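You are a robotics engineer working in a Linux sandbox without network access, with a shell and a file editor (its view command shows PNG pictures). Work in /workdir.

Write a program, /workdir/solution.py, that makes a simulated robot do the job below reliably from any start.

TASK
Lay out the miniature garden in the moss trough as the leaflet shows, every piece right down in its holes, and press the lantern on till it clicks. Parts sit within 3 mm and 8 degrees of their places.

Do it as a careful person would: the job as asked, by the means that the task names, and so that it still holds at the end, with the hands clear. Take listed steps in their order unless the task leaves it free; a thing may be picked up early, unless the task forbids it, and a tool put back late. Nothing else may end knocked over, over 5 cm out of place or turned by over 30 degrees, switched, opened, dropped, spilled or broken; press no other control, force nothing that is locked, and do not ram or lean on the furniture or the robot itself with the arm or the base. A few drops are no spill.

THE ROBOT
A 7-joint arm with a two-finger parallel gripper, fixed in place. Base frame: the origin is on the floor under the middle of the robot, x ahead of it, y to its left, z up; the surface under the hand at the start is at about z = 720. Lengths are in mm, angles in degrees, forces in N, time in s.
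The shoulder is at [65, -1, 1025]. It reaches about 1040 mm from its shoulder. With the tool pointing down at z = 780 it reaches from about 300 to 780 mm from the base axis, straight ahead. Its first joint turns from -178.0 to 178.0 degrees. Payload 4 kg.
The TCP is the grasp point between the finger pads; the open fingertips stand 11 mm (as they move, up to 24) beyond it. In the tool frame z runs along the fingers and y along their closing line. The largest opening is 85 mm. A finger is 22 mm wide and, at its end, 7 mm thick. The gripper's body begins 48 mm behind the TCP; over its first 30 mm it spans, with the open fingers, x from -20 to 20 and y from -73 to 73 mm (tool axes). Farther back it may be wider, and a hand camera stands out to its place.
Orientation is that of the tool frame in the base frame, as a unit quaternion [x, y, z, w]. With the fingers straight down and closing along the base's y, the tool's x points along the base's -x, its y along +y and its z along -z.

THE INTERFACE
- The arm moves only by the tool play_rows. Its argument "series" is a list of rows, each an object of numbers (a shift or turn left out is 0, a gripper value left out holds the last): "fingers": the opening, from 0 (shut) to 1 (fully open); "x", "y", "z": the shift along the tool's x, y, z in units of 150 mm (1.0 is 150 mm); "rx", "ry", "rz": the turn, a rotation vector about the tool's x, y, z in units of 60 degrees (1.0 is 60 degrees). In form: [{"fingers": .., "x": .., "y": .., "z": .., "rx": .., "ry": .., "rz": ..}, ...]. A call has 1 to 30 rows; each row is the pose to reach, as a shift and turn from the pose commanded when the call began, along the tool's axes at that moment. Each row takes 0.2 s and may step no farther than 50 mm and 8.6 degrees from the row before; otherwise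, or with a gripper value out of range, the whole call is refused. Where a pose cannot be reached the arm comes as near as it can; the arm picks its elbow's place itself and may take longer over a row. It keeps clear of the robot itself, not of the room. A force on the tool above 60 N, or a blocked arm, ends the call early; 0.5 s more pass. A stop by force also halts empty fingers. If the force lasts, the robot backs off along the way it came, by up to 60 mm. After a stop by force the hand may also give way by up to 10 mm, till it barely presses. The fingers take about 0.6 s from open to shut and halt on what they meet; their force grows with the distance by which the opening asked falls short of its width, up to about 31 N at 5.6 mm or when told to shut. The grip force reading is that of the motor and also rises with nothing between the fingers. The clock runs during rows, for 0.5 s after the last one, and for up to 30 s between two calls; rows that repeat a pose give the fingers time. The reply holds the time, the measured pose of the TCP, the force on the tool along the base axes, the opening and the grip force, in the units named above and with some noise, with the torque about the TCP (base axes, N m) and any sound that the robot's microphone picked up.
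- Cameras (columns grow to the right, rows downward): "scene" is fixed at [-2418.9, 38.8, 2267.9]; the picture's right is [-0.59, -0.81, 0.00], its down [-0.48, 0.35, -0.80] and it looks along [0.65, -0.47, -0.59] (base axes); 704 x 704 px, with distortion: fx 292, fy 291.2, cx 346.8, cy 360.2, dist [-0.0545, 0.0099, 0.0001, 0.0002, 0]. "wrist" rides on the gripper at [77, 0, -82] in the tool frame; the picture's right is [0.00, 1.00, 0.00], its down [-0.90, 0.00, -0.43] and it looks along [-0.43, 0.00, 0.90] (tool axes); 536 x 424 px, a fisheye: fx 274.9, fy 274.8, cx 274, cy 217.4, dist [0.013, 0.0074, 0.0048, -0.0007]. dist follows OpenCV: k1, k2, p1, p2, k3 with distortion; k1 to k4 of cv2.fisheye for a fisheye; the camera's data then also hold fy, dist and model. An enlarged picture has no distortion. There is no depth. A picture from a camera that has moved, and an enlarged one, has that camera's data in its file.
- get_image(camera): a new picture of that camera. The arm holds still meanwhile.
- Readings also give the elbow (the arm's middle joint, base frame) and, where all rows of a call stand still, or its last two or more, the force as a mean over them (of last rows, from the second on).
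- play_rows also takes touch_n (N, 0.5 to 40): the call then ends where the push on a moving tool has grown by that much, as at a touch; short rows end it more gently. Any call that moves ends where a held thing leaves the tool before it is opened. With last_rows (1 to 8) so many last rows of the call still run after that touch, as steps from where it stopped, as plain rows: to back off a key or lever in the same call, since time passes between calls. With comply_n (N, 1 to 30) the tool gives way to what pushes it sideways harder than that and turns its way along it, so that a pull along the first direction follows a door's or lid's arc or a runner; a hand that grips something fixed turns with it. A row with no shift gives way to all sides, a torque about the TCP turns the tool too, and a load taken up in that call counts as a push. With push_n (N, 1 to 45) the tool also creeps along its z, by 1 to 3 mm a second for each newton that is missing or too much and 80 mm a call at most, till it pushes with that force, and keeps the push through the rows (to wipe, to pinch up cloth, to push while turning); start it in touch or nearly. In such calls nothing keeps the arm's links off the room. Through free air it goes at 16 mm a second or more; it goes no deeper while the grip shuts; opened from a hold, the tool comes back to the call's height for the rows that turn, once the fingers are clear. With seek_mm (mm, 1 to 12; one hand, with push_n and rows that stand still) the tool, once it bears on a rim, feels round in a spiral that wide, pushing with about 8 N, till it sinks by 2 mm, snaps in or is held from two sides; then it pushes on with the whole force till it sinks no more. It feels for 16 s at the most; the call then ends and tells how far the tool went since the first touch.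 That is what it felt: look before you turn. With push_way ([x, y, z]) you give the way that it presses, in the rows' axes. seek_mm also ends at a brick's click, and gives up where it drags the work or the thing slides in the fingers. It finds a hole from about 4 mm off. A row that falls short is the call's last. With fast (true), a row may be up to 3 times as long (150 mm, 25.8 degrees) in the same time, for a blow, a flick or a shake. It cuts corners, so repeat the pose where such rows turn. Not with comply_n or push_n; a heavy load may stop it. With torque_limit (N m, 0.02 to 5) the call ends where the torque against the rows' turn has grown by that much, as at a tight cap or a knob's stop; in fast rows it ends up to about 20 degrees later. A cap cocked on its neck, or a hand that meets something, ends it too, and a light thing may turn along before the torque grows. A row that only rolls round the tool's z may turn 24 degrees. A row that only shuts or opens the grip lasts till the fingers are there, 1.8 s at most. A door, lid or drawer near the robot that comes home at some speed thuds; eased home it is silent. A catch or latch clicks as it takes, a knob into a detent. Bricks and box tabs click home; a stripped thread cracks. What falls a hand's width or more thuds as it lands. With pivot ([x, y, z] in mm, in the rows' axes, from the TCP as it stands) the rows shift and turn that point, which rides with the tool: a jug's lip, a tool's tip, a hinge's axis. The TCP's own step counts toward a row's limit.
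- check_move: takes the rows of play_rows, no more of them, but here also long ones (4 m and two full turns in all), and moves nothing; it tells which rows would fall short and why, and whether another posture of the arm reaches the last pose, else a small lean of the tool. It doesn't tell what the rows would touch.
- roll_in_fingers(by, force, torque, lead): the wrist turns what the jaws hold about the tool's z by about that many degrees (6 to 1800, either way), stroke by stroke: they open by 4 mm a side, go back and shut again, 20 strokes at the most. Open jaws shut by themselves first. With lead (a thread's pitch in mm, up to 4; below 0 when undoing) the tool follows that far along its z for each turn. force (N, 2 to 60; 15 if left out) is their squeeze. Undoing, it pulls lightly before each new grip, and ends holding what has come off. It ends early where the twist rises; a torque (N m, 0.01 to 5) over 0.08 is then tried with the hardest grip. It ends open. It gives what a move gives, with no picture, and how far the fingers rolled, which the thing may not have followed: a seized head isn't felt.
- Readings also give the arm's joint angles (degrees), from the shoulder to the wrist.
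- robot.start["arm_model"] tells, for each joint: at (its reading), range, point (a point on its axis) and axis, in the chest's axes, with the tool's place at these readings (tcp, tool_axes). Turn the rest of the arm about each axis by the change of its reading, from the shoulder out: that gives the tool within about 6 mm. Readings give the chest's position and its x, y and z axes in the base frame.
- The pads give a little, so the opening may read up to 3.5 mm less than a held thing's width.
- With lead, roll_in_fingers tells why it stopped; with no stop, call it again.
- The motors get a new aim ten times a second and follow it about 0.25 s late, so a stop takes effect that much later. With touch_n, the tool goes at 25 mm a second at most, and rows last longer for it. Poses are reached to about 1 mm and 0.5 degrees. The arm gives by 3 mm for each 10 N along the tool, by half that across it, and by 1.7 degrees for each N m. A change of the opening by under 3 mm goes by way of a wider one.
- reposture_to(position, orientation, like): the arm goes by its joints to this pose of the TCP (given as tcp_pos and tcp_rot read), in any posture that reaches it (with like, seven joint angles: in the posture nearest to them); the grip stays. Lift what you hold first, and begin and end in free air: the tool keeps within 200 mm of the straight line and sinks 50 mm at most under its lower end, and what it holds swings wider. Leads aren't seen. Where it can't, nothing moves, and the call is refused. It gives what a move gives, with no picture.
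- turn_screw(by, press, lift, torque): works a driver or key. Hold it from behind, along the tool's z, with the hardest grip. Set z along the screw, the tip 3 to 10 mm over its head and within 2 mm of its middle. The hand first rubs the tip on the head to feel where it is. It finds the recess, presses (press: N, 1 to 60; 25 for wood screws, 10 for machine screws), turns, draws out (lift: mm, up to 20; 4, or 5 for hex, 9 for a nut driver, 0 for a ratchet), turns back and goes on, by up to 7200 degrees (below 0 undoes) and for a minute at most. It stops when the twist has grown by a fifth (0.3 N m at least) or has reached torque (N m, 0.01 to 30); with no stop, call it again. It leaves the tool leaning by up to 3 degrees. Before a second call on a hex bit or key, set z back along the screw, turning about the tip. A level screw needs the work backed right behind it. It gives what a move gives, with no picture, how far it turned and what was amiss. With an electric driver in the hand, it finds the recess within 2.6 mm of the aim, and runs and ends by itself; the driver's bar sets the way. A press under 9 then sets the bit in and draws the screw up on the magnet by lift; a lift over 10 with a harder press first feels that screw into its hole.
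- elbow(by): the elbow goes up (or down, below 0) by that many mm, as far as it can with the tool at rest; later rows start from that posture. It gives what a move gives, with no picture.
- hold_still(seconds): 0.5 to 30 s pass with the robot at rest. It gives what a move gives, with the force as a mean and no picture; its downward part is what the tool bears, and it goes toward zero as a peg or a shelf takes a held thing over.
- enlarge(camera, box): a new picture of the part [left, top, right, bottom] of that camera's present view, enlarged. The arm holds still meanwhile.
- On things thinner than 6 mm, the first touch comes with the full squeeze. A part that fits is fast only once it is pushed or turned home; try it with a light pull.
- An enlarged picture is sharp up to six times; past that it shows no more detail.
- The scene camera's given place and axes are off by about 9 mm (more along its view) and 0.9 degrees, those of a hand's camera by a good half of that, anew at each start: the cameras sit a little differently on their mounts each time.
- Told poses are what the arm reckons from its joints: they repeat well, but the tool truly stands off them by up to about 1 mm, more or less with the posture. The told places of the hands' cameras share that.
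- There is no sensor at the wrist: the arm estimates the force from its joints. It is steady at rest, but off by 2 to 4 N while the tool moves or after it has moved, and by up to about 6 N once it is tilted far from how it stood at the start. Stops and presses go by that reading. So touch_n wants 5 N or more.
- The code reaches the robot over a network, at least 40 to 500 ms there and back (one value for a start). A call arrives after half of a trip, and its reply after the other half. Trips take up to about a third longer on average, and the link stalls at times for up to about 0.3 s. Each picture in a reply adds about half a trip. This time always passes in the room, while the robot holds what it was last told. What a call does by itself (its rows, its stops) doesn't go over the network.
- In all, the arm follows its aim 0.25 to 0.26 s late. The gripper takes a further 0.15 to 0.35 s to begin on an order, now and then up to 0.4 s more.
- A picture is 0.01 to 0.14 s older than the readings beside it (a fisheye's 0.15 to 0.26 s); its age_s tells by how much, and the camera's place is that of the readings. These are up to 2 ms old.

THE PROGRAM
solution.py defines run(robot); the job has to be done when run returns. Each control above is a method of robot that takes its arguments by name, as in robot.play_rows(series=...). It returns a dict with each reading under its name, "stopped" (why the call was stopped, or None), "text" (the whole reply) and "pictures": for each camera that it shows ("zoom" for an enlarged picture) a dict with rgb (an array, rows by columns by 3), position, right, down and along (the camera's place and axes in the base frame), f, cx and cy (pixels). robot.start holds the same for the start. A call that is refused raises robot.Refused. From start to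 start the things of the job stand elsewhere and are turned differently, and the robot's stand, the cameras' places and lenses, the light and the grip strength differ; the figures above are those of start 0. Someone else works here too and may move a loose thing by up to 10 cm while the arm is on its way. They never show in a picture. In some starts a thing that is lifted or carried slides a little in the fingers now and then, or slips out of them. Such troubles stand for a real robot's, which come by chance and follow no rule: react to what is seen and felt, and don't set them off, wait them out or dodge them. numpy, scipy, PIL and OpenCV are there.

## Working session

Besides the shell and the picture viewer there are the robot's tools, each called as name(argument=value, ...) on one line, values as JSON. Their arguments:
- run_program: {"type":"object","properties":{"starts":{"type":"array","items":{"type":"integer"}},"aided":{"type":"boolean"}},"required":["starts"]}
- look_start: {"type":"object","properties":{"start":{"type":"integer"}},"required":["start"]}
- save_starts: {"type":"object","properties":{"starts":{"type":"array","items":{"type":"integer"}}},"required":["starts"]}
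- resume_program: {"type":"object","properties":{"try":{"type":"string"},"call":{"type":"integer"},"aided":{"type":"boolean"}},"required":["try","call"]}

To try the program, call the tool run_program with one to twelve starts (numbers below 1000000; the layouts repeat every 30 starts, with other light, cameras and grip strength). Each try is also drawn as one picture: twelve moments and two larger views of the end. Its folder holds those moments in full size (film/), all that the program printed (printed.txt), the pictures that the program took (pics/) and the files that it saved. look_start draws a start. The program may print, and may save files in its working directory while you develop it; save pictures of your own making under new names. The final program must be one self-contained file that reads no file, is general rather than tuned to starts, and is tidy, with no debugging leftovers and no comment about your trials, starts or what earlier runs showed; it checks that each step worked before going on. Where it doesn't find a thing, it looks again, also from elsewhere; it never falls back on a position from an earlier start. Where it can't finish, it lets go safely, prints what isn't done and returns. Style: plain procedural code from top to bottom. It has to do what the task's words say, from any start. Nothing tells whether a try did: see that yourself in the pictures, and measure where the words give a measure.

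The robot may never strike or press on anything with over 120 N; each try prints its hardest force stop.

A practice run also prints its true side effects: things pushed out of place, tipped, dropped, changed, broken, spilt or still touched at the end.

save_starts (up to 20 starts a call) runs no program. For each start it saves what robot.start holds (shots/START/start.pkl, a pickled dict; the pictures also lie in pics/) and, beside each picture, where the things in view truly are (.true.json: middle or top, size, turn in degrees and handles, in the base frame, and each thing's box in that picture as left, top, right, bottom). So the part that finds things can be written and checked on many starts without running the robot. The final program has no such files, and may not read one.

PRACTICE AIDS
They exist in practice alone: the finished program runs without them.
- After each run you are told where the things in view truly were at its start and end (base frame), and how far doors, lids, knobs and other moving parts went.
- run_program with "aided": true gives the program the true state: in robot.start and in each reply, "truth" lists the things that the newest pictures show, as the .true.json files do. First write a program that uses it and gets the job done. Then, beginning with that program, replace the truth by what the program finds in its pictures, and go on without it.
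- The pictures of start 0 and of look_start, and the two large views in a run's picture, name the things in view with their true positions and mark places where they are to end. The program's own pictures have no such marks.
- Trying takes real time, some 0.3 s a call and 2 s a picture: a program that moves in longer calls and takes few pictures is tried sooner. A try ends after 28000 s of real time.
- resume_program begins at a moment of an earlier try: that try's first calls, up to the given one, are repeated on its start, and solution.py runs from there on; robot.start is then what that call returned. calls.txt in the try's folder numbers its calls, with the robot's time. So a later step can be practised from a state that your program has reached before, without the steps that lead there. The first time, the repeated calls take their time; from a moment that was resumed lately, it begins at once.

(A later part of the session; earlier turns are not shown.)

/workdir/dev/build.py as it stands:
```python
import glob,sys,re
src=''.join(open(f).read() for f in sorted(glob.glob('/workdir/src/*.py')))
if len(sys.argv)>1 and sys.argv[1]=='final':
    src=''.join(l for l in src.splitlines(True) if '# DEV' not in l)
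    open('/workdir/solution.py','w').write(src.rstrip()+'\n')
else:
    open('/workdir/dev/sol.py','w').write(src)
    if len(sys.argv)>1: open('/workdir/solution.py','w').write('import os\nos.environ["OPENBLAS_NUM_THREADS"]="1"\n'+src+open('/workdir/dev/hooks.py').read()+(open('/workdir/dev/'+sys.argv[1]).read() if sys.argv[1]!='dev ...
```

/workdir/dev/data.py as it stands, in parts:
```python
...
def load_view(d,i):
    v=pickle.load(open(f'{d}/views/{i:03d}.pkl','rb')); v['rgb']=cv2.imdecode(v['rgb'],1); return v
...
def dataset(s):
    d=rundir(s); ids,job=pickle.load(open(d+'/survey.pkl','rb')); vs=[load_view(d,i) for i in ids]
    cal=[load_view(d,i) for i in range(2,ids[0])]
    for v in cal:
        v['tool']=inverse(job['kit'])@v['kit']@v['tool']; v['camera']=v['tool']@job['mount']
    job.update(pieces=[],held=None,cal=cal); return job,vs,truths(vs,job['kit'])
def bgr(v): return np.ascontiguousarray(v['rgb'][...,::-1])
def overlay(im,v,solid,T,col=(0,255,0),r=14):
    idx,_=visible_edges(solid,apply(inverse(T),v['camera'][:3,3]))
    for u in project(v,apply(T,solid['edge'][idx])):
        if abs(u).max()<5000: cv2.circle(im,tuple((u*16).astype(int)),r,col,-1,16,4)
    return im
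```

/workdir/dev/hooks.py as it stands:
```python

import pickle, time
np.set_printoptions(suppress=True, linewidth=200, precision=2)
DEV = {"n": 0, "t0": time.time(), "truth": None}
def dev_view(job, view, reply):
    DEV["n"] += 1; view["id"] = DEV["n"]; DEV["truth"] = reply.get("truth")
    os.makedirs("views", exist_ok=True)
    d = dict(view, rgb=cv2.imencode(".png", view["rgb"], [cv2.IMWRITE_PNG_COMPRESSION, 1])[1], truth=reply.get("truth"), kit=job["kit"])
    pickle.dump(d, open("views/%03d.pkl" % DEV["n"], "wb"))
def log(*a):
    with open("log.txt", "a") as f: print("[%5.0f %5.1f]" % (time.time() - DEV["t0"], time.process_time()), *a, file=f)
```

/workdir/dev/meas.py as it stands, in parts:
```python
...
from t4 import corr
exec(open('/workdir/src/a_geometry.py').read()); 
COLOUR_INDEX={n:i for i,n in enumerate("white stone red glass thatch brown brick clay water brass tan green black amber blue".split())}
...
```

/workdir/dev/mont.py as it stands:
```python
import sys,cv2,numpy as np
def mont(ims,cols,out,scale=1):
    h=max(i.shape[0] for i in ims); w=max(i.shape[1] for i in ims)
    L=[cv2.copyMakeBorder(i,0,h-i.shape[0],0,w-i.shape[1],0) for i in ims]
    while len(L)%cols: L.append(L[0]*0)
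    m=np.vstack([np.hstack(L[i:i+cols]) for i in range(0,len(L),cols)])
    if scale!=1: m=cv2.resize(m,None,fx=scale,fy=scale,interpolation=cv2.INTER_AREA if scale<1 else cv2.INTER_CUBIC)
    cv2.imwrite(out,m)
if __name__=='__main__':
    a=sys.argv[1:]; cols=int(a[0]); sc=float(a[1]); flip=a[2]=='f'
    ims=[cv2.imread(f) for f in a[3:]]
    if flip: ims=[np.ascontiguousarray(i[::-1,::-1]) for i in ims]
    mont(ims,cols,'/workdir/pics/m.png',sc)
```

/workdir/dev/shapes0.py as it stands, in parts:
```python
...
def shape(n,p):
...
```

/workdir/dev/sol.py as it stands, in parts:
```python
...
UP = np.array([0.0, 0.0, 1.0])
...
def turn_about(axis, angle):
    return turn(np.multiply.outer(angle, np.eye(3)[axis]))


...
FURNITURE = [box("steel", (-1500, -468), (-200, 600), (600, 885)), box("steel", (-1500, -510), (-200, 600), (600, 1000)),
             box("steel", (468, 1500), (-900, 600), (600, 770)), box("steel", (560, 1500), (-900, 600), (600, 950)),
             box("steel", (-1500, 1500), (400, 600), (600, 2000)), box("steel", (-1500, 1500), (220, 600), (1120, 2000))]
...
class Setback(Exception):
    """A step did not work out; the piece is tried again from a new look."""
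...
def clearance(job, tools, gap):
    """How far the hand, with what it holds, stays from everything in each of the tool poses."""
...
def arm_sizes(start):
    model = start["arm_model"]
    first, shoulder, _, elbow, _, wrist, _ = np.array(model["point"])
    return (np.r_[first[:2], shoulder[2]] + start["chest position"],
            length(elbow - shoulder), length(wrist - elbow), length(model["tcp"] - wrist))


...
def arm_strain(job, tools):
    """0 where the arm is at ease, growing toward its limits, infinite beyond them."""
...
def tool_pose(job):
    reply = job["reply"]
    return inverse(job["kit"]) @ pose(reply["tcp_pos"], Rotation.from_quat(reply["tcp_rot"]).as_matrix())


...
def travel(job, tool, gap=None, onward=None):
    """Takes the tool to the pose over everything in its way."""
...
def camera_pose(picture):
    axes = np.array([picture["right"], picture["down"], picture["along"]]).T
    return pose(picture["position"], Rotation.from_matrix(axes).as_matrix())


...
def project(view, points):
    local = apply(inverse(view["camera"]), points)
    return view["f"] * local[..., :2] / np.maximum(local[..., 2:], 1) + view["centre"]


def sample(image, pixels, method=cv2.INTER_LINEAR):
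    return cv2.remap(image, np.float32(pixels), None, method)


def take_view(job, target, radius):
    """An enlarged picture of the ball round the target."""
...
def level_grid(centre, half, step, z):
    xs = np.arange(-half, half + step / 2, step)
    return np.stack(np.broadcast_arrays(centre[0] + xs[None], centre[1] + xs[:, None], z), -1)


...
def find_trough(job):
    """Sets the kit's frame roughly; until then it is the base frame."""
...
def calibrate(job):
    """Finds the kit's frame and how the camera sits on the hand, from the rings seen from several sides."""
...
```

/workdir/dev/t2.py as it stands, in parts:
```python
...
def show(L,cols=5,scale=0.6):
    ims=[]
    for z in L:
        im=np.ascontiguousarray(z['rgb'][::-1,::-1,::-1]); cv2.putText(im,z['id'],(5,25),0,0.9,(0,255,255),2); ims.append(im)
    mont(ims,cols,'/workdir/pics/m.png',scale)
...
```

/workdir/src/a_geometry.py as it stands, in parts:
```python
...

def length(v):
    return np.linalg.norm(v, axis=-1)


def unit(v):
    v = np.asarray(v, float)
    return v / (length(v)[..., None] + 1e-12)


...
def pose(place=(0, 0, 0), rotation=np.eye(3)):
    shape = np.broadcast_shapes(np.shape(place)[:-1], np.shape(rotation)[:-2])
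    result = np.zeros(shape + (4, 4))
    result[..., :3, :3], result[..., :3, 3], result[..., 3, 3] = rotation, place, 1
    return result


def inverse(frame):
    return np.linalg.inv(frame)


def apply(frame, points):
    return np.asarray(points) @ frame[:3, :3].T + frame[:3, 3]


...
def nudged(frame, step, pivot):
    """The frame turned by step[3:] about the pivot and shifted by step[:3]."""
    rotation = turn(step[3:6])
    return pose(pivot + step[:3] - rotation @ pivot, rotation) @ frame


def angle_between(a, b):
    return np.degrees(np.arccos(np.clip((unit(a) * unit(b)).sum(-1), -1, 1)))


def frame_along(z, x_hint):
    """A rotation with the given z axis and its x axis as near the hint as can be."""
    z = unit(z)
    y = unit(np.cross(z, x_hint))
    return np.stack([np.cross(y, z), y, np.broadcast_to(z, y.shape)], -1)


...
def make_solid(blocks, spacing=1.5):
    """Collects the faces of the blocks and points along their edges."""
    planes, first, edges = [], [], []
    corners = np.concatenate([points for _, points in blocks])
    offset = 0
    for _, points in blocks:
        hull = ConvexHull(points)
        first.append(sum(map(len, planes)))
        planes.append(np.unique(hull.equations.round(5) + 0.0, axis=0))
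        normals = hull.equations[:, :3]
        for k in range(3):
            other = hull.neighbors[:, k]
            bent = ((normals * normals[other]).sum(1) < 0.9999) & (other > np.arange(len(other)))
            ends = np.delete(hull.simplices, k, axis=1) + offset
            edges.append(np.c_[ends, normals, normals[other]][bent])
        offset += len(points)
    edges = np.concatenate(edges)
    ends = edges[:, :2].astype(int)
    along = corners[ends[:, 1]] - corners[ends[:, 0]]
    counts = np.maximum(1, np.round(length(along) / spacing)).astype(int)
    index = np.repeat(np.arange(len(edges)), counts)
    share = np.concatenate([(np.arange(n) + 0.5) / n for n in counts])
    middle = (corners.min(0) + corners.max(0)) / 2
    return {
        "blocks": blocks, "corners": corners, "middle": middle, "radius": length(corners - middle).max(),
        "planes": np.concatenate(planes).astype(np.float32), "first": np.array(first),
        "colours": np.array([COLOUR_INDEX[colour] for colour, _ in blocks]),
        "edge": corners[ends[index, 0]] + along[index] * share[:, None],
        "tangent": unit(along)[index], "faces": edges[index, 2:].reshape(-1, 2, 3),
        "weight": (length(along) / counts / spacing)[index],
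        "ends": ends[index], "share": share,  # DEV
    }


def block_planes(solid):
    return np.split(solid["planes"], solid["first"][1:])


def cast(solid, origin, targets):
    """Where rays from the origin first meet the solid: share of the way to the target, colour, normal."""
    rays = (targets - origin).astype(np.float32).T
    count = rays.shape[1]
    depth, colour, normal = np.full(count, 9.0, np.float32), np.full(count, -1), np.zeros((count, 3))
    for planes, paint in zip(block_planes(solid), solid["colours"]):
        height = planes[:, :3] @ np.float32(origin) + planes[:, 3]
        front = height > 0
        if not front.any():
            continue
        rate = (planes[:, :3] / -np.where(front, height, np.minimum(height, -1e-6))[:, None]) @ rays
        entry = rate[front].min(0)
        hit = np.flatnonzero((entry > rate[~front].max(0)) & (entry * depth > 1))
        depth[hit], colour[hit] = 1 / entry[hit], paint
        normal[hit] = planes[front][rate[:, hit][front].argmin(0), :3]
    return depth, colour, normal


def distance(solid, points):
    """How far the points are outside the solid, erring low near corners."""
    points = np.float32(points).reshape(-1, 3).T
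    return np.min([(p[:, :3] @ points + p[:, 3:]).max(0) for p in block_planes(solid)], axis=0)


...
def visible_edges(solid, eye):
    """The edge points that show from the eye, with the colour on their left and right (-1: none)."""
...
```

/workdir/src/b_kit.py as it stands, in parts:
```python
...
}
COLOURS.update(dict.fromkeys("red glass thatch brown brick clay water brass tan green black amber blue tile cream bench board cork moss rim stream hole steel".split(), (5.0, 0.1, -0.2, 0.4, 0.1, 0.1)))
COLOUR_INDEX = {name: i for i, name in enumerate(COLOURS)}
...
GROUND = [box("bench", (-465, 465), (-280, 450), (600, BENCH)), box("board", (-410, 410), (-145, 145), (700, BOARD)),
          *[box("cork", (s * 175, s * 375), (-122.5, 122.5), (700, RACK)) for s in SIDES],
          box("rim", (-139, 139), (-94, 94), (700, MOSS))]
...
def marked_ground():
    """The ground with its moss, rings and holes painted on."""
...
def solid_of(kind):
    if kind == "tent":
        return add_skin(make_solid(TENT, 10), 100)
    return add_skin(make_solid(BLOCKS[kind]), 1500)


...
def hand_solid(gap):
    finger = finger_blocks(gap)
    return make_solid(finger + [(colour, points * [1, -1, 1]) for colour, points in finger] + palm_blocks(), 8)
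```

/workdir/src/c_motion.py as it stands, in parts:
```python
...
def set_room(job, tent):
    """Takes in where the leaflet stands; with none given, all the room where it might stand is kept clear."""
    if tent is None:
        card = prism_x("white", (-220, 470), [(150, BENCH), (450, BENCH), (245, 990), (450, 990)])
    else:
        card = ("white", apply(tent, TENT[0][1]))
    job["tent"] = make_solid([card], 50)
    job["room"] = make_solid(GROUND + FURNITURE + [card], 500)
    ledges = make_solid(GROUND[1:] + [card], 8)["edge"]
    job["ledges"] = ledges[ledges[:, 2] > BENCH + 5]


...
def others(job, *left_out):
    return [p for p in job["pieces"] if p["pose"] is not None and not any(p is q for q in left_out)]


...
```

View /workdir/pics/m.png

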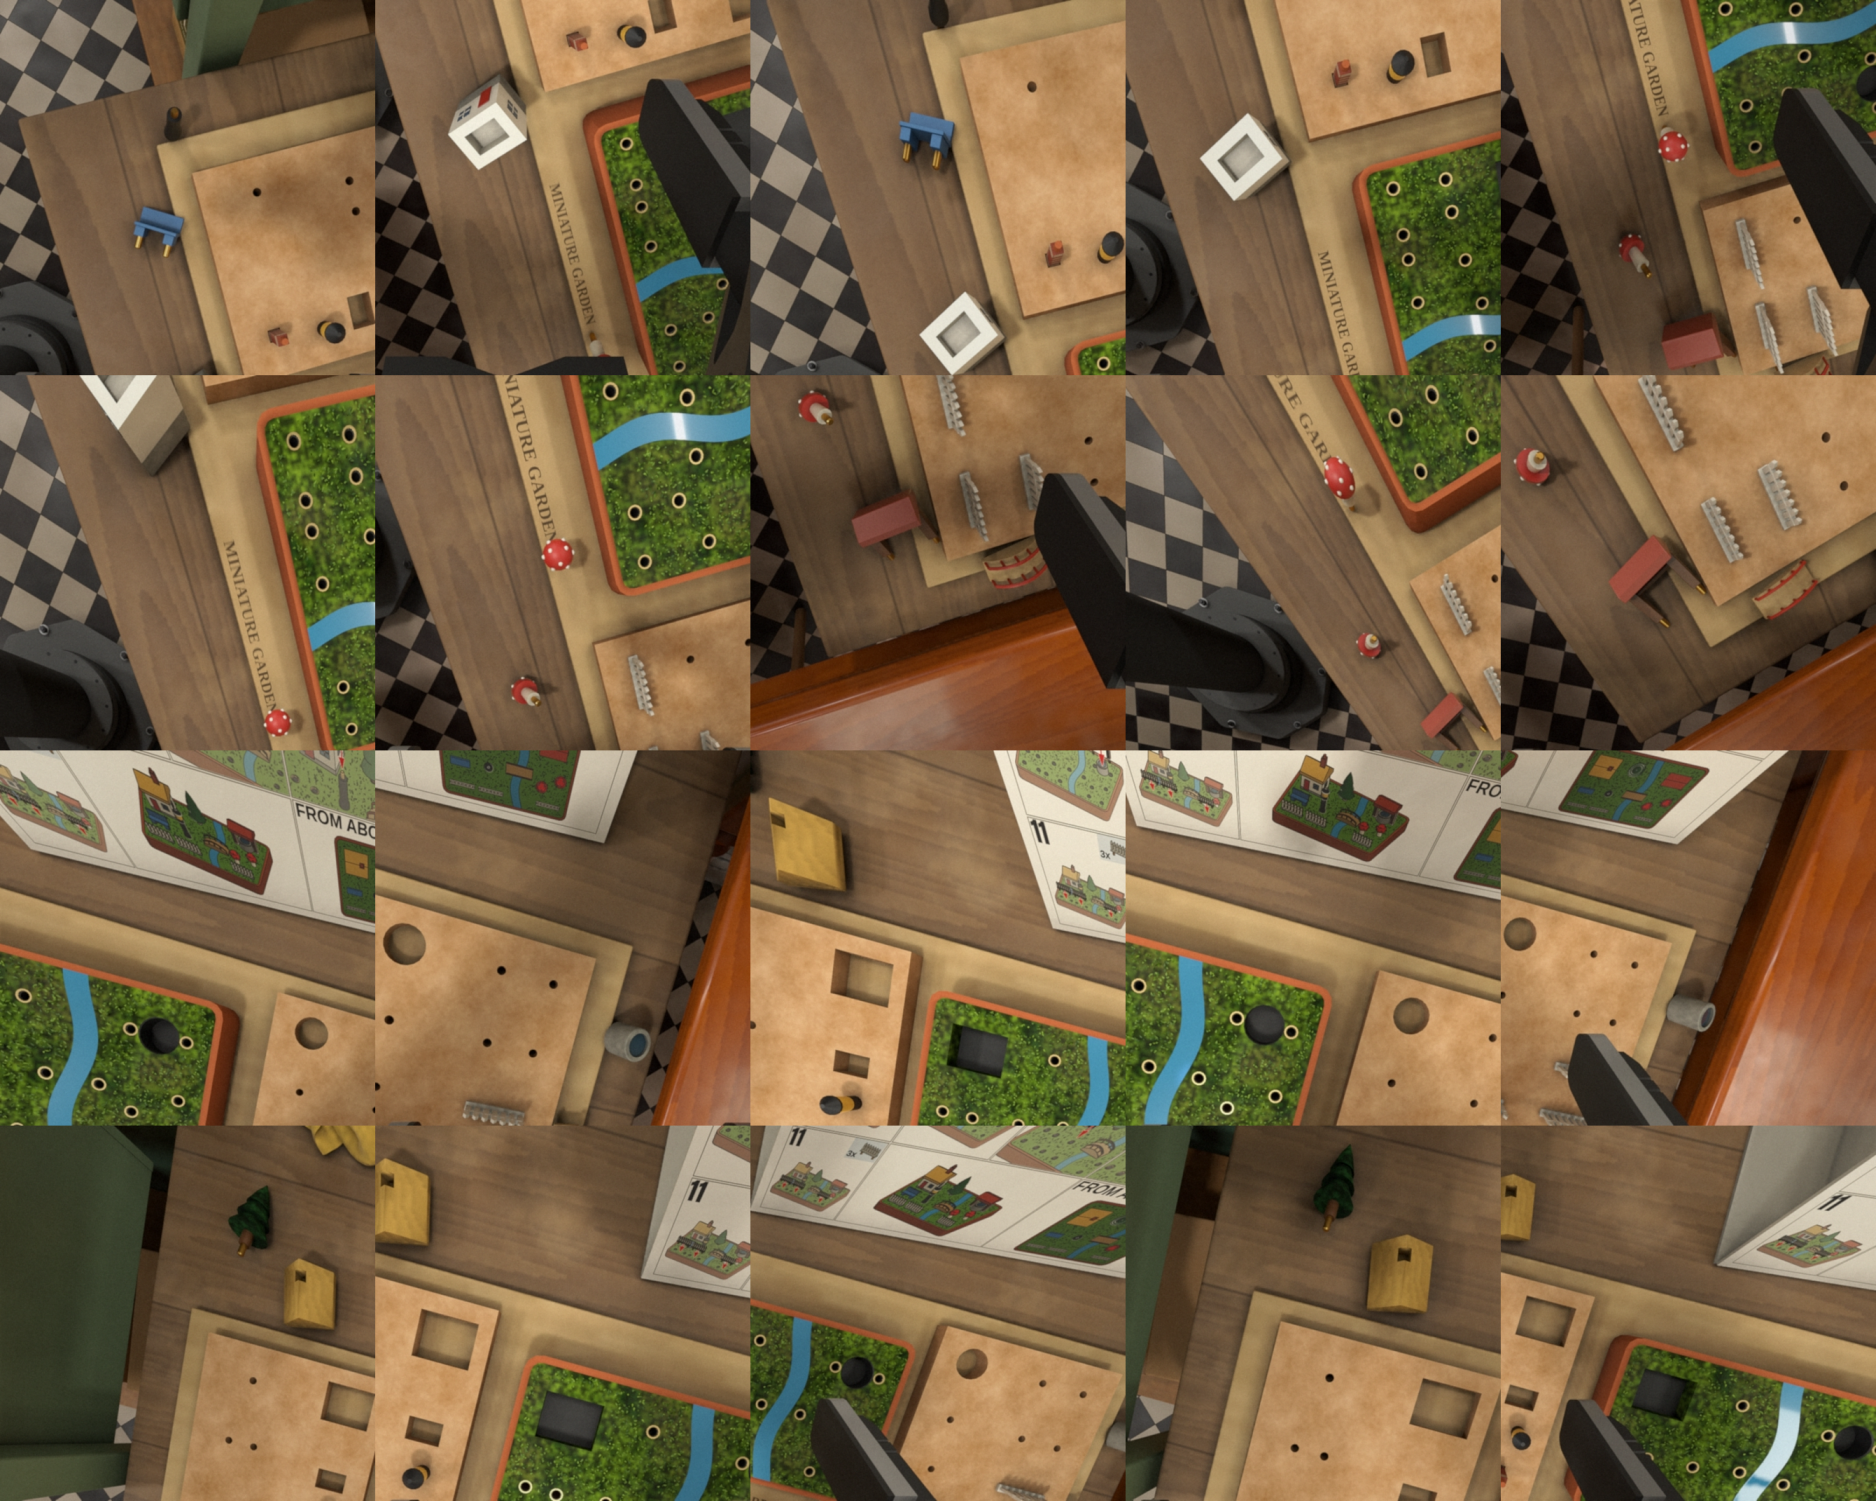

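```bash
cd /workdir && python3 - <<'E'
s=open('src/a_geometry.py').read()
a=s.index('def cast(solid'); b=s.index('def distance(solid')
s=s[:a]+'''def cast(solid, origin, targets):
    """Where rays from the origin first meet the solid: share of the way to the target, colour, normal."""
    rays = np.float32(targets - origin)
    depth, colour, normal = np.full(len(rays), 9.0, np.float32), np.full(len(rays), -1), np.zeros((len(rays), 3))
    balls = np.float32(solid["balls"] - np.r_[origin, 0])
    touch = (balls[:, :3] ** 2).sum(1) - balls[:, 3] ** 2
    within = balls[:, :3] @ (rays.T / length(rays)) > np.where(touch > 0, np.sqrt(abs(touch)), -np.inf)[:, None]
    for block in np.flatnonzero(within.any(1)):
        planes, near = solid["planes"][block], np.flatnonzero(within[block])
        height = planes[:, :3] @ np.float32(origin) + planes[:, 3]
        front = height > 0
        if front.any():
            rate = (planes[:, :3] / -np.where(front, height, np.minimum(height, -1e-6))[:, None]) @ rays[near].T
            entry = rate[front].min(0)
            hit = np.flatnonzero((entry > rate[~front].max(0)) & (entry * depth[near] > 1))
            depth[near[hit]], colour[near[hit]] = 1 / entry[hit], solid["colours"][block]
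            normal[near[hit]] = planes[front][rate[:, hit][front].argmin(0), :3]
    return depth, colour, normal


'''+s[b:]
s=s.replace('''def block_planes(solid):
    return np.split(solid["planes"], solid["first"][1:])


''','').replace('for p in block_planes(solid)]','for p in solid["planes"]]')
s=s.replace('planes, first, edges = [], [], []','planes, balls, edges = [], [], []').replace('''        first.append(sum(map(len, planes)))
        planes.append(np.unique(hull.equations.round(5) + 0.0, axis=0))
''','''        planes.append(np.float32(np.unique(hull.equations.round(5) + 0.0, axis=0)))
        balls.append(np.r_[points.mean(0), length(points - points.mean(0)).max() + 0.5])
''').replace('''"planes": np.concatenate(planes).astype(np.float32), "first": np.array(first),''','''"planes": planes, "balls": np.array(balls),''')
s=s.replace('''def length(v):
    return np.linalg.norm(v, axis=-1)''','''def length(v):
    return np.sqrt(np.einsum("...i,...i", v, v))''')
open('src/a_geometry.py','w').write(s)
E
cat > src/e_fitting.py <<'E'
# ---------------------------------------------------------------- fitting models to pictures
# A patch is the part of a view round one spot, at one pixel per mm, with what is known to show there.

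FINE = 3


def looks_of(rgb):
    """Log brightness, redness and blueness."""
    mix = np.float32([[1 / 3, 1 / 3, 1 / 3], [1.5, -1.5, 0], [0, -1.5, 1.5]])
    return cv2.transform(np.log(np.float32(rgb) + 15), mix)


def known_scene(job, view, targets, left_out):
    """Depth and colour of the bench, the known pieces and the hand along rays from the camera."""
    things = [(job["scenery"], np.eye(4)), (hand_solid(round(view["gap"])), view["tool"])]
    things += [(solid_of(piece["kind"]), piece["pose"]) for piece in others(job, left_out)]
    eye, rays = view["camera"][:3, 3], targets.reshape(-1, 3)
    axis = rays[len(rays) // 2] - eye
    depth, colour = np.full(len(rays), 9.0, np.float32), np.full(len(rays), COLOUR_INDEX["any"])
    for solid, frame in things:
        toward = apply(frame, solid["middle"]) - eye
        spread_angle = np.degrees(np.arcsin(solid["radius"] / length(toward))) if length(toward) > solid["radius"] else 180
        if angle_between(toward, axis) < spread_angle + angle_between(rays[0] - eye, axis):
            back = inverse(frame)
            share, paint, _ = cast(solid, apply(back, eye), apply(back, rays))
            colour, depth = np.where(share < depth, paint, colour), np.minimum(share, depth)
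    return depth.reshape(targets.shape[:2]), colour.reshape(targets.shape[:2])


def make_patch(job, view, centre, radius, left_out):
    eye, half = view["camera"][:3, 3], int(radius)
    reach, size = length(centre - eye), 2 * half + 1
    camera = pose(eye, frame_along(centre - eye, view["camera"][:3, 0]))
    grid = apply(camera, level_grid((0, 0), half, 1, reach))
    pixels = project(view, grid)
    inside = ((pixels > 1) & (pixels < np.array(view["rgb"].shape[1::-1]) - 2)).all(2)
    if inside.mean() < 0.15:
        return None
    corners = np.array([(0, 0), (0, size - 1), (size - 1, 0), (size - 1, size - 1)])
    warp = cv2.getPerspectiveTransform(np.float32(pixels[corners[:, 1], corners[:, 0]]), np.float32(FINE * corners + 1))
    smooth = cv2.GaussianBlur(view["rgb"], (0, 0), 0.4 * view["f"] / reach / FINE)
    fine = cv2.warpPerspective(smooth, warp, (FINE * size, FINE * size), flags=cv2.INTER_CUBIC, borderMode=cv2.BORDER_REPLICATE)
    depth, colour = known_scene(job, view, grid, left_out)
    return {"camera": camera, "f": reach, "centre": np.array([half, half]), "rgb": fine, "behind": colour,
            "looks": looks_of(cv2.resize(fine, (size, size), interpolation=cv2.INTER_AREA)),
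            "depth": cv2.erode(np.float32(depth * reach * inside), np.ones((3, 3))) + 1}


def patches_round(job, views, centre, radius, left_out):
    patches = [make_patch(job, view, centre, radius, left_out) for view in views]
    return [patch for patch in patches if patch is not None]


def slopes(patch):
    """How the looks change across and down the patch, at the fine scale."""
    if "slopes" not in patch:
        smooth = cv2.GaussianBlur(looks_of(patch["rgb"]), (0, 0), 1.1)
        patch["slopes"] = [cv2.Sobel(smooth, -1, *order, scale=0.16) for order in ((1, 0), (0, 1))]
    return patch["slopes"]


def in_sight(patch, points):
    ahead = apply(inverse(patch["camera"]), points)[:, 2]
    column, row = np.clip(project(patch, points).round().astype(int), 0, len(patch["depth"]) - 1).T
    inner = (np.minimum(column, row) > 0) & (np.maximum(column, row) < len(patch["depth"]) - 1)
    return inner & (ahead < patch["depth"][row, column])


def match_edges(patch, points, tangents, reach):
    """For each edge point: the direction across it, how far that way the picture has an edge, and how clearly."""
    across = unit(np.cross(points - patch["camera"][:3, 3], tangents))
    at, ahead, aside = FINE * project(patch, np.array([points, points + tangents, points + across])) + 1
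    steps = np.linspace(-1, 1, 25) * max(reach, 1.0)
    gx, gy = [sample(slope, at[:, None] + (aside - at)[:, None] * steps[:, None]) for slope in slopes(patch)]
    tx, ty = np.float32(unit(ahead - at)).T[:, :, None, None]
    rise = length(gx * ty - gy * tx) - length(gx * tx + gy * ty)
    before, middle, after = rise[:, :-2], rise[:, 1:-1], rise[:, 2:]
    clarity = ((middle >= before) & (middle > after) & (middle > 0)) * abs(middle) / (abs(middle) + 0.04)
    best = np.arange(len(points)), (clarity * np.exp(-(steps[1:-1] / steps[-1]) ** 2)).argmax(1)
    between = np.clip(0.5 * (before - after)[best] / ((before + after - 2 * middle)[best] - 1e-9), -0.5, 0.5)
    return across, steps[best[1] + 1] + (steps[1] - steps[0]) * between, clarity[best]


def edges_in(patch, solid, frame):
    """The solid's edge points that the patch can show."""
    index, _ = visible_edges(solid, apply(inverse(frame), patch["camera"][:3, 3]))
    return index[in_sight(patch, apply(frame, solid["edge"][index]))]


def fit_edges(solid, frame, patches, reaches, firmness=None):
    """Moves the solid until its edges meet those in the patches; the firmness (6 x 6) ties it to where it was."""
    moved, slack = np.zeros(6), np.zeros((len(patches), 3))
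    for reach in reaches:
        pivot, rows, gaps, weights = apply(frame, solid["middle"]), [], [], []
        for k, patch in enumerate(patches):
            index = edges_in(patch, solid, frame)
            if len(index):
                points = apply(frame, solid["edge"][index])
                across, gap, clarity = match_edges(patch, points + slack[k], solid["tangent"][index] @ frame[:3, :3].T, reach)
                rows.append(np.c_[across, np.radians(np.cross(points - pivot, across)), np.kron(np.eye(len(patches))[k], across)])
                gaps.append(gap)
                weights.append(clarity * solid["weight"][index])
        if not rows:
            break
        rows, gaps, weights = map(np.concatenate, (rows, gaps, weights))
        tie = np.diag(np.r_[np.zeros(6), np.full(slack.size, 12.0 if len(patches) > 1 else 1e4)])
        tie[:6, :6] = 0 if firmness is None else firmness
        damping = np.diag(np.r_[[0.05] * 3, [0.01] * 3, np.zeros(slack.size)])
        step = np.zeros(len(tie))
        for _ in range(5):
            weighted = rows.T * weights / (1 + ((gaps - rows @ step) / (0.3 * reach)) ** 2)
            step = np.linalg.solve(weighted @ rows + tie + damping, weighted @ gaps - tie @ np.r_[moved, slack.ravel()])
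        frame, moved, slack = nudged(frame, step, pivot), moved + step[:6], slack + step[6:].reshape(-1, 3)
    return frame


def edge_support(solid, frame, patches):
    """The length of the solid's edges that the patches can show, and how much of it they do show."""
    total = shown = 0.0
    for patch in patches:
        index = edges_in(patch, solid, frame)
        if len(index):
            points, tangents = apply(frame, solid["edge"][index]), solid["tangent"][index] @ frame[:3, :3].T
            _, gap, clarity = match_edges(patch, points, tangents, 1.5)
            lengths = 1.5 * solid["weight"][index] * length(np.cross(tangents, patch["camera"][:3, 2]))
            total, shown = total + lengths.sum(), shown + lengths @ (clarity / (1 + (gap / 0.9) ** 2))
    return total, shown


E
python3 - <<'E'
s=open('/workdir/src/b_kit.py').read()
s=s.replace('stream hole steel"','stream hole steel any"')
open('/workdir/src/b_kit.py','w').write(s)
s=open('/workdir/src/c_motion.py').read()
s=s.replace('''    job["tent"] = make_solid([card], 50)
''','''    job["scenery"] = make_solid(marked_ground() + ([] if tent is None else [("any", card[1])]), 500)
''')
open('/workdir/src/c_motion.py','w').write(s)
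E
python3 dev/build.py; cat > dev/t9.py <<'E'
from data import *
# ortho mosaics at different heights to check furniture
ims=[]
for s in (6,3,8,12):
    job,vs,T=dataset(s); set_room(job,None)
    X,Y=np.meshgrid(np.arange(-560,560,1.25),np.arange(380,-330,-1.25)); P=np.stack([X,Y,X*0+720],-1)
    for _,b in GROUND:
        lo,hi=b.min(0),b.max(0); m=(X>lo[0])&(X<hi[0])&(Y>lo[1])&(Y<hi[1]); P[m,2]=np.maximum(P[m,2],hi[2])
    out=np.zeros(X.shape+(3,),'u1'); best=np.full(X.shape,1e9)
    for v in vs:
        u=project(v,P); ok=((u>0)&(u<535)).all(2); d=length((P-v['camera'][:3,3])[...,:2])+1e9*~ok; m=d<best; best[m]=d[m]; out[m]=sample(bgr(v),u)[m]
    for _,b in marked_ground():
        h=cv2.convexHull(((np.c_[b[:,0]+560,380-b[:,1]])/1.25*16).astype('i')); 
        if np.ptp(b[:,0])>20: cv2.polylines(out,[h],True,(255,255,0),1,16,4)
    ims.append(out)
mont(ims,2,'/workdir/pics/m.png')
E
cd dev && python3 t9.py
```

```text
(no output)
```

View /workdir/pics/m.png

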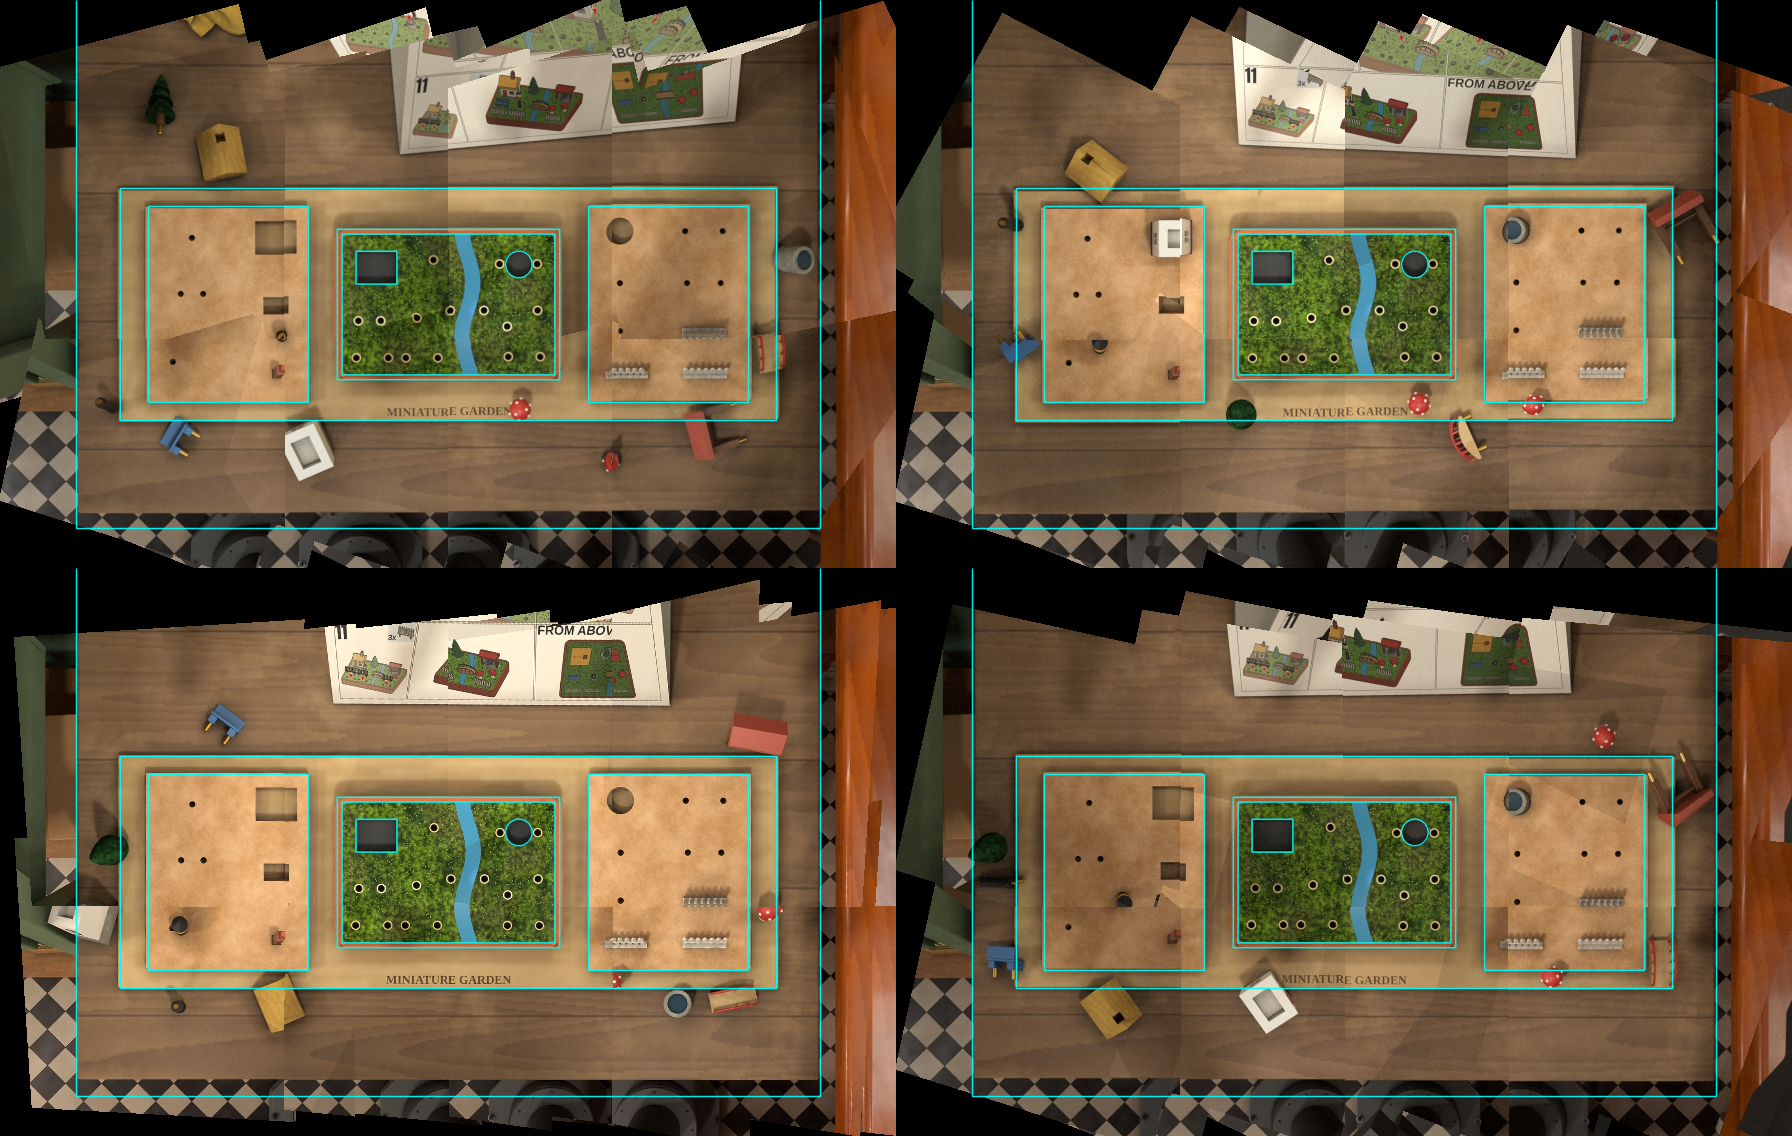

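```bash
cd /workdir && cat > dev/run_furn.py <<'E'
def run(robot):
    start = robot.start
    job = {"robot": robot, "reply": start, "arm": arm_sizes(start), "lens": start["pictures"]["wrist"], "kit": np.eye(4), "pieces": [], "held": None, "heard": 0}
    job["mount"] = job["told_mount"] = inverse(tool_pose(job)) @ camera_pose(job["lens"])
    find_trough(job); set_room(job, None); calibrate(job)
    for eye,tg,r in [((-250,-230,1080),(-520,0,850),330),((-150,-50,1000),(-520,0,850),330),((-380,-250,1150),(-520,100,850),330),((-100,-230,1050),(-200,400,1000),500),((250,-230,1050),(520,0,800),330),((150,0,950),(520,0,800),330),((400,-200,1100),(520,100,780),330),((150,-230,1100),(200,400,1000),500)]:
        eye=np.array(eye,float); tg=np.array(tg,float); best=None
        C=np.array([pose(eye,frame_along(tg-eye+[0,0,-dz],UP)@turn_about(2,a))@inverse(job["mount"]) for a in range(0,360,15) for dz in (0,100)])
        c=arm_strain(job,C)+1e3*(clearance(job,C,85)<20)+angle_between(C[:,:3,2],-UP)/30
        try:
            if c.min()>100: raise Setback("none")
            travel(job,C[c.argmin()],85); take_view(job,tg,r)
        except Setback as e: log(e)
E
python3 dev/build.py run_furn.py
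```

```text
(no output)
```

run_program(starts=[4], aided=true)

```text
start 4: the program ran to its end; ended at 81 s after 57 calls; force stops 0; side effects: none; picture: runs/011_start4/film.png
truly, at the start (base frame, mm): model cottage middle [612.0, 240.0, 757.0], turned -90.0 degrees; stone well middle [395.0, -20.0, 746.0], turned -161.0 degrees; well canopy middle [333.0, -206.0, 732.0], turned -58.0 degrees; arched bridge middle [476.0, -419.0, 737.0], turned -10.0 degrees; model fir tree middle [398.0, 359.0, 773.0], turned -36.0 degrees; garden seat middle [356.0, 254.0, 728.0], turned -89.0 degrees; model lamp post middle [493.0, 432.0, 760.0], turned -123.0 degrees; picket fence middle [492.0, -295.0, 752.0], turned -90.0 degrees; picket fence middle [437.0, -295.0, 752.0], turned -90.0 degrees; picket fence middle [437.0, -197.0, 752.0], turned -90.0 degrees; spotted toadstool middle [656.0, -343.0, 752.0], turned -63.0 degrees; spotted toadstool middle [387.0, 53.0, 752.0], turned -29.0 degrees; thatched roof middle [527.0, 240.0, 755.0], turned -90.0 degrees; brick chimney middle [442.0, 240.0, 751.0], turned -90.0 degrees; post lantern middle [425.0, 276.0, 758.0], turned 87.0 degrees; moss trough middle [527.0, 25.0, 746.0], turned -90.0 degrees
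truly, at the end (base frame, mm): model cottage middle [612.0, 240.0, 757.0], turned -90.0 degrees; stone well middle [395.0, -20.0, 746.0], turned -161.0 degrees; well canopy middle [333.0, -206.0, 732.0], turned -58.0 degrees; arched bridge middle [476.0, -419.0, 737.0], turned -10.0 degrees; model fir tree middle [398.0, 359.0, 773.0], turned -36.0 degrees; garden seat middle [356.0, 254.0, 728.0], turned -89.0 degrees; model lamp post middle [493.0, 432.0, 760.0], turned -123.0 degrees; picket fence middle [492.0, -295.0, 752.0], turned -90.0 degrees; picket fence middle [437.0, -295.0, 752.0], turned -90.0 degrees; picket fence middle [437.0, -197.0, 752.0], turned -90.0 degrees; spotted toadstool middle [656.0, -343.0, 752.0], turned -63.0 degrees; spotted toadstool middle [387.0, 53.0, 752.0], turned -29.0 degrees; thatched roof middle [527.0, 240.0, 755.0], turned -90.0 degrees; brick chimney middle [442.0, 240.0, 751.0], turned -90.0 degrees; post lantern middle [425.0, 276.0, 758.0], turned 87.0 degrees; moss trough middle [527.0, 25.0, 746.0], turned -90.0 degrees
truly, parts that move: kitchen scale tare button slides from 0 (shut) to 2 (open) mm: -0 at the start, -0 to -0 on the way, -0 at the end
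```

```bash
cd /workdir && cat runs/011_start4/log.txt | cut -c1-200; cat > dev/t10.py <<'E'
from data import *
ims=[]
F=make_solid(FURNITURE+GROUND[:1],10)
for f in sorted(glob.glob('/workdir/runs/011_start4/views/*'))[7:]:
    v=load_view('/workdir/runs/011_start4',int(f[-7:-4])); im=(255*(bgr(v)/255.)**.7).astype('u1')
    ims.append(overlay(im,v,F,np.eye(4)))
mont(ims,4,'/workdir/pics/m.png',.9)
E
cd dev; python3 t10.py
```

```text
[   32   2.3] calibrated 6 [ 3.55  2.29 -0.73  0.52 -0.11  0.12  2.63  1.29 -0.04  1.78] 0.24 [526.93  24.74  -0.04] [  0.     0.   -89.72]
[   47   2.4] CHECK would fall short: row 18, 19, 20, 21, 22, 23, 24, 25, 26, 27 (row 18: joint 7 at its end (1 is at the shoulder); short by 1.0 mm and 81.0 degrees; another posture of the arm reache
[   51   2.4] CHECK would fall short: row 15, 16, 17, 18, 19, 20, 21, 22, 23 (row 15: joint 6, 7 at its end (1 is at the shoulder); short by 3.0 mm and 128.0 degrees; another posture of the arm reache
[   56   2.5] CHECK would fall short: row 17, 18, 19, 20, 21, 22, 23, 24, 25, 26 (row 17: joint 3, 4 at its end (1 is at the shoulder); short by 10.0 mm and 177.0 degrees; another posture of the arm r
[   62   2.5] CHECK would fall short: row 18, 19, 20, 21, 22, 23, 24, 25, 26, 27, 28, 29, 30 (row 18: joint 7 at its end (1 is at the shoulder); short by 3.0 mm and 112.0 degrees; another posture of t
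[   62   2.5] CHECK would fall short: row 9, 10, 11, 12 (row 9: joint 7 at its end (1 is at the shoulder); short by 14.0 mm and 5.0 degrees; another posture of the arm reaches the last pose)
[   62   2.5] no direct route [45.3, 28.7, 101.0, 122.0, -30.3, 32.5, -135.2] [[-9. 32. -0. 97. 40. 53. 74.]]
[   76   2.6] CHECK would fall short: row 18, 19, 20, 21, 22, 23, 24, 25, 26, 27 (row 18: joint 7 at its end (1 is at the shoulder); short by 2.0 mm and 70.0 degrees; another posture of the arm reache
[   81   2.7] CHECK would fall short: row 16, 17, 18, 19, 20, 21, 22, 23, 24 (row 16: joint 6, 7 at its end (1 is at the shoulder); short by 3.0 mm and 119.0 degrees; another posture of the arm reache
```

View /workdir/pics/m.png

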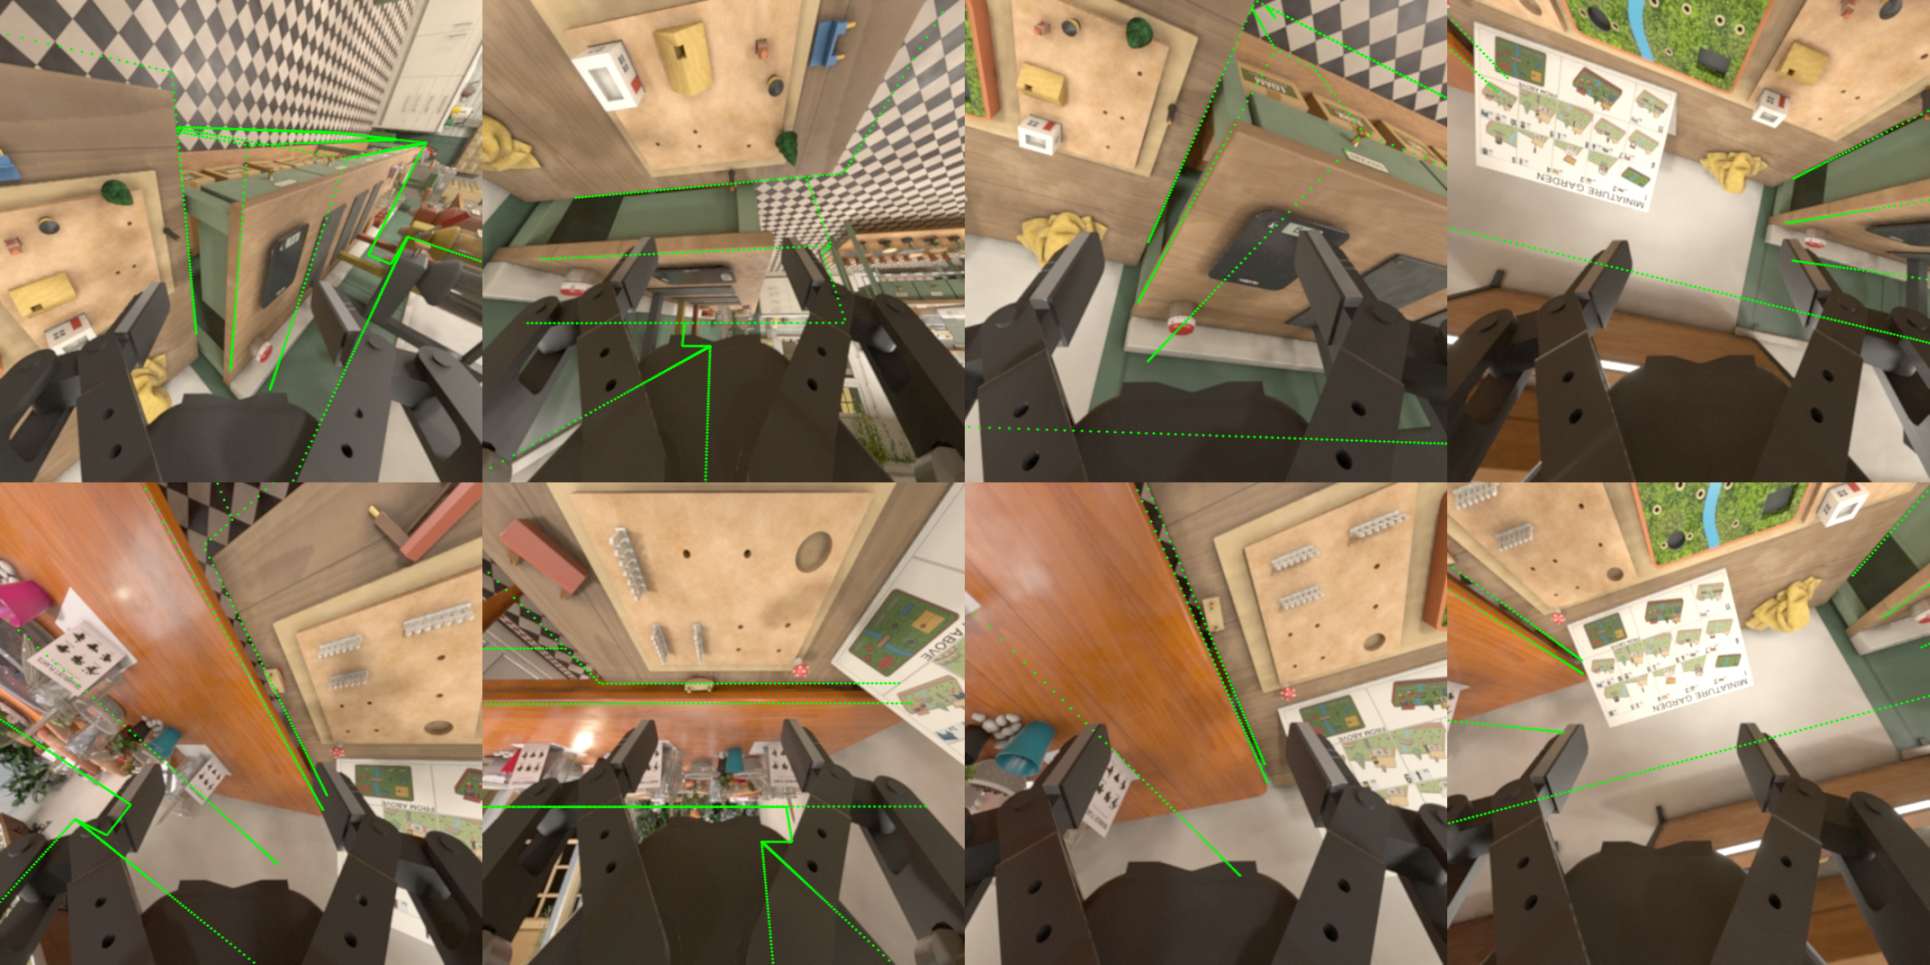

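```bash
cd /workdir && cat > dev/t11.py <<'E'
from data import *
V=[load_view('/workdir/runs/011_start4',i) for i in range(8,16)]
def tri(obs):
    A=np.zeros((3,3));b=np.zeros(3);R=[]
    for i,u in obs:
        v=V[i]; d=unit(v['camera'][:3,:3]@np.r_[(np.array(u)/.9-v['centre'])/v['f'],1]); M=np.eye(3)-np.outer(d,d); A+=M; b+=M@v['camera'][:3,3]; R.append((M,v['camera'][:3,3]))
    p=np.linalg.solve(A,b); print(p,[length(M@(p-c)).round(1) for M,c in R])
tri([(0,(240,203)),(1,(290,238)),(2,(272,124))])
tri([(0,(226,385)),(2,(167,308))])
ims=[]
def plane(v,P): u=project(v,P); return (255*(sample(bgr(v),u)/255.)**.7).astype('u1')
def grid(im,xs,ys,step):
    for i,x in enumerate(xs):
        if x%step==0: im[:,i]=im[:,i]//2+np.uint8([0,127,127]); cv2.putText(im,str(int(x)),(i+2,12),0,.4,(255,255,255))
    for i,y in enumerate(ys):
        if y%100==0: im[i]=im[i]//2+np.uint8([0,127,127]); cv2.putText(im,str(int(y)),(2,i),0,.4,(255,255,255))
    return im
ys=np.arange(500,-300,-1.)
for xs,z,I in((np.arange(-660,-440.),880,(0,1,2)),(np.arange(430,650.),750,(4,5,6))):
    X,Y=np.meshgrid(xs,ys)
    for i in I: ims.append(grid(plane(V[i],np.stack([X,Y,X*0+z],-1)),xs,ys,50))
xs=np.arange(-550,550,5.);zs=np.arange(2200,600,-2.);X,Z=np.meshgrid(xs,zs)
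for i in(3,7): ims.append(grid(plane(V[i],np.stack([X,X*0+510,Z],-1)),xs,zs,250))
mont(ims,8,'/workdir/pics/m.png')
E
cd dev; python3 t11.py
```

```text
[-481.79 -105.36  861.45] [np.float64(5.1), np.float64(2.5), np.float64(3.4)]
[-464.04  490.78  872.91] [np.float64(8.6), np.float64(8.6)]
```

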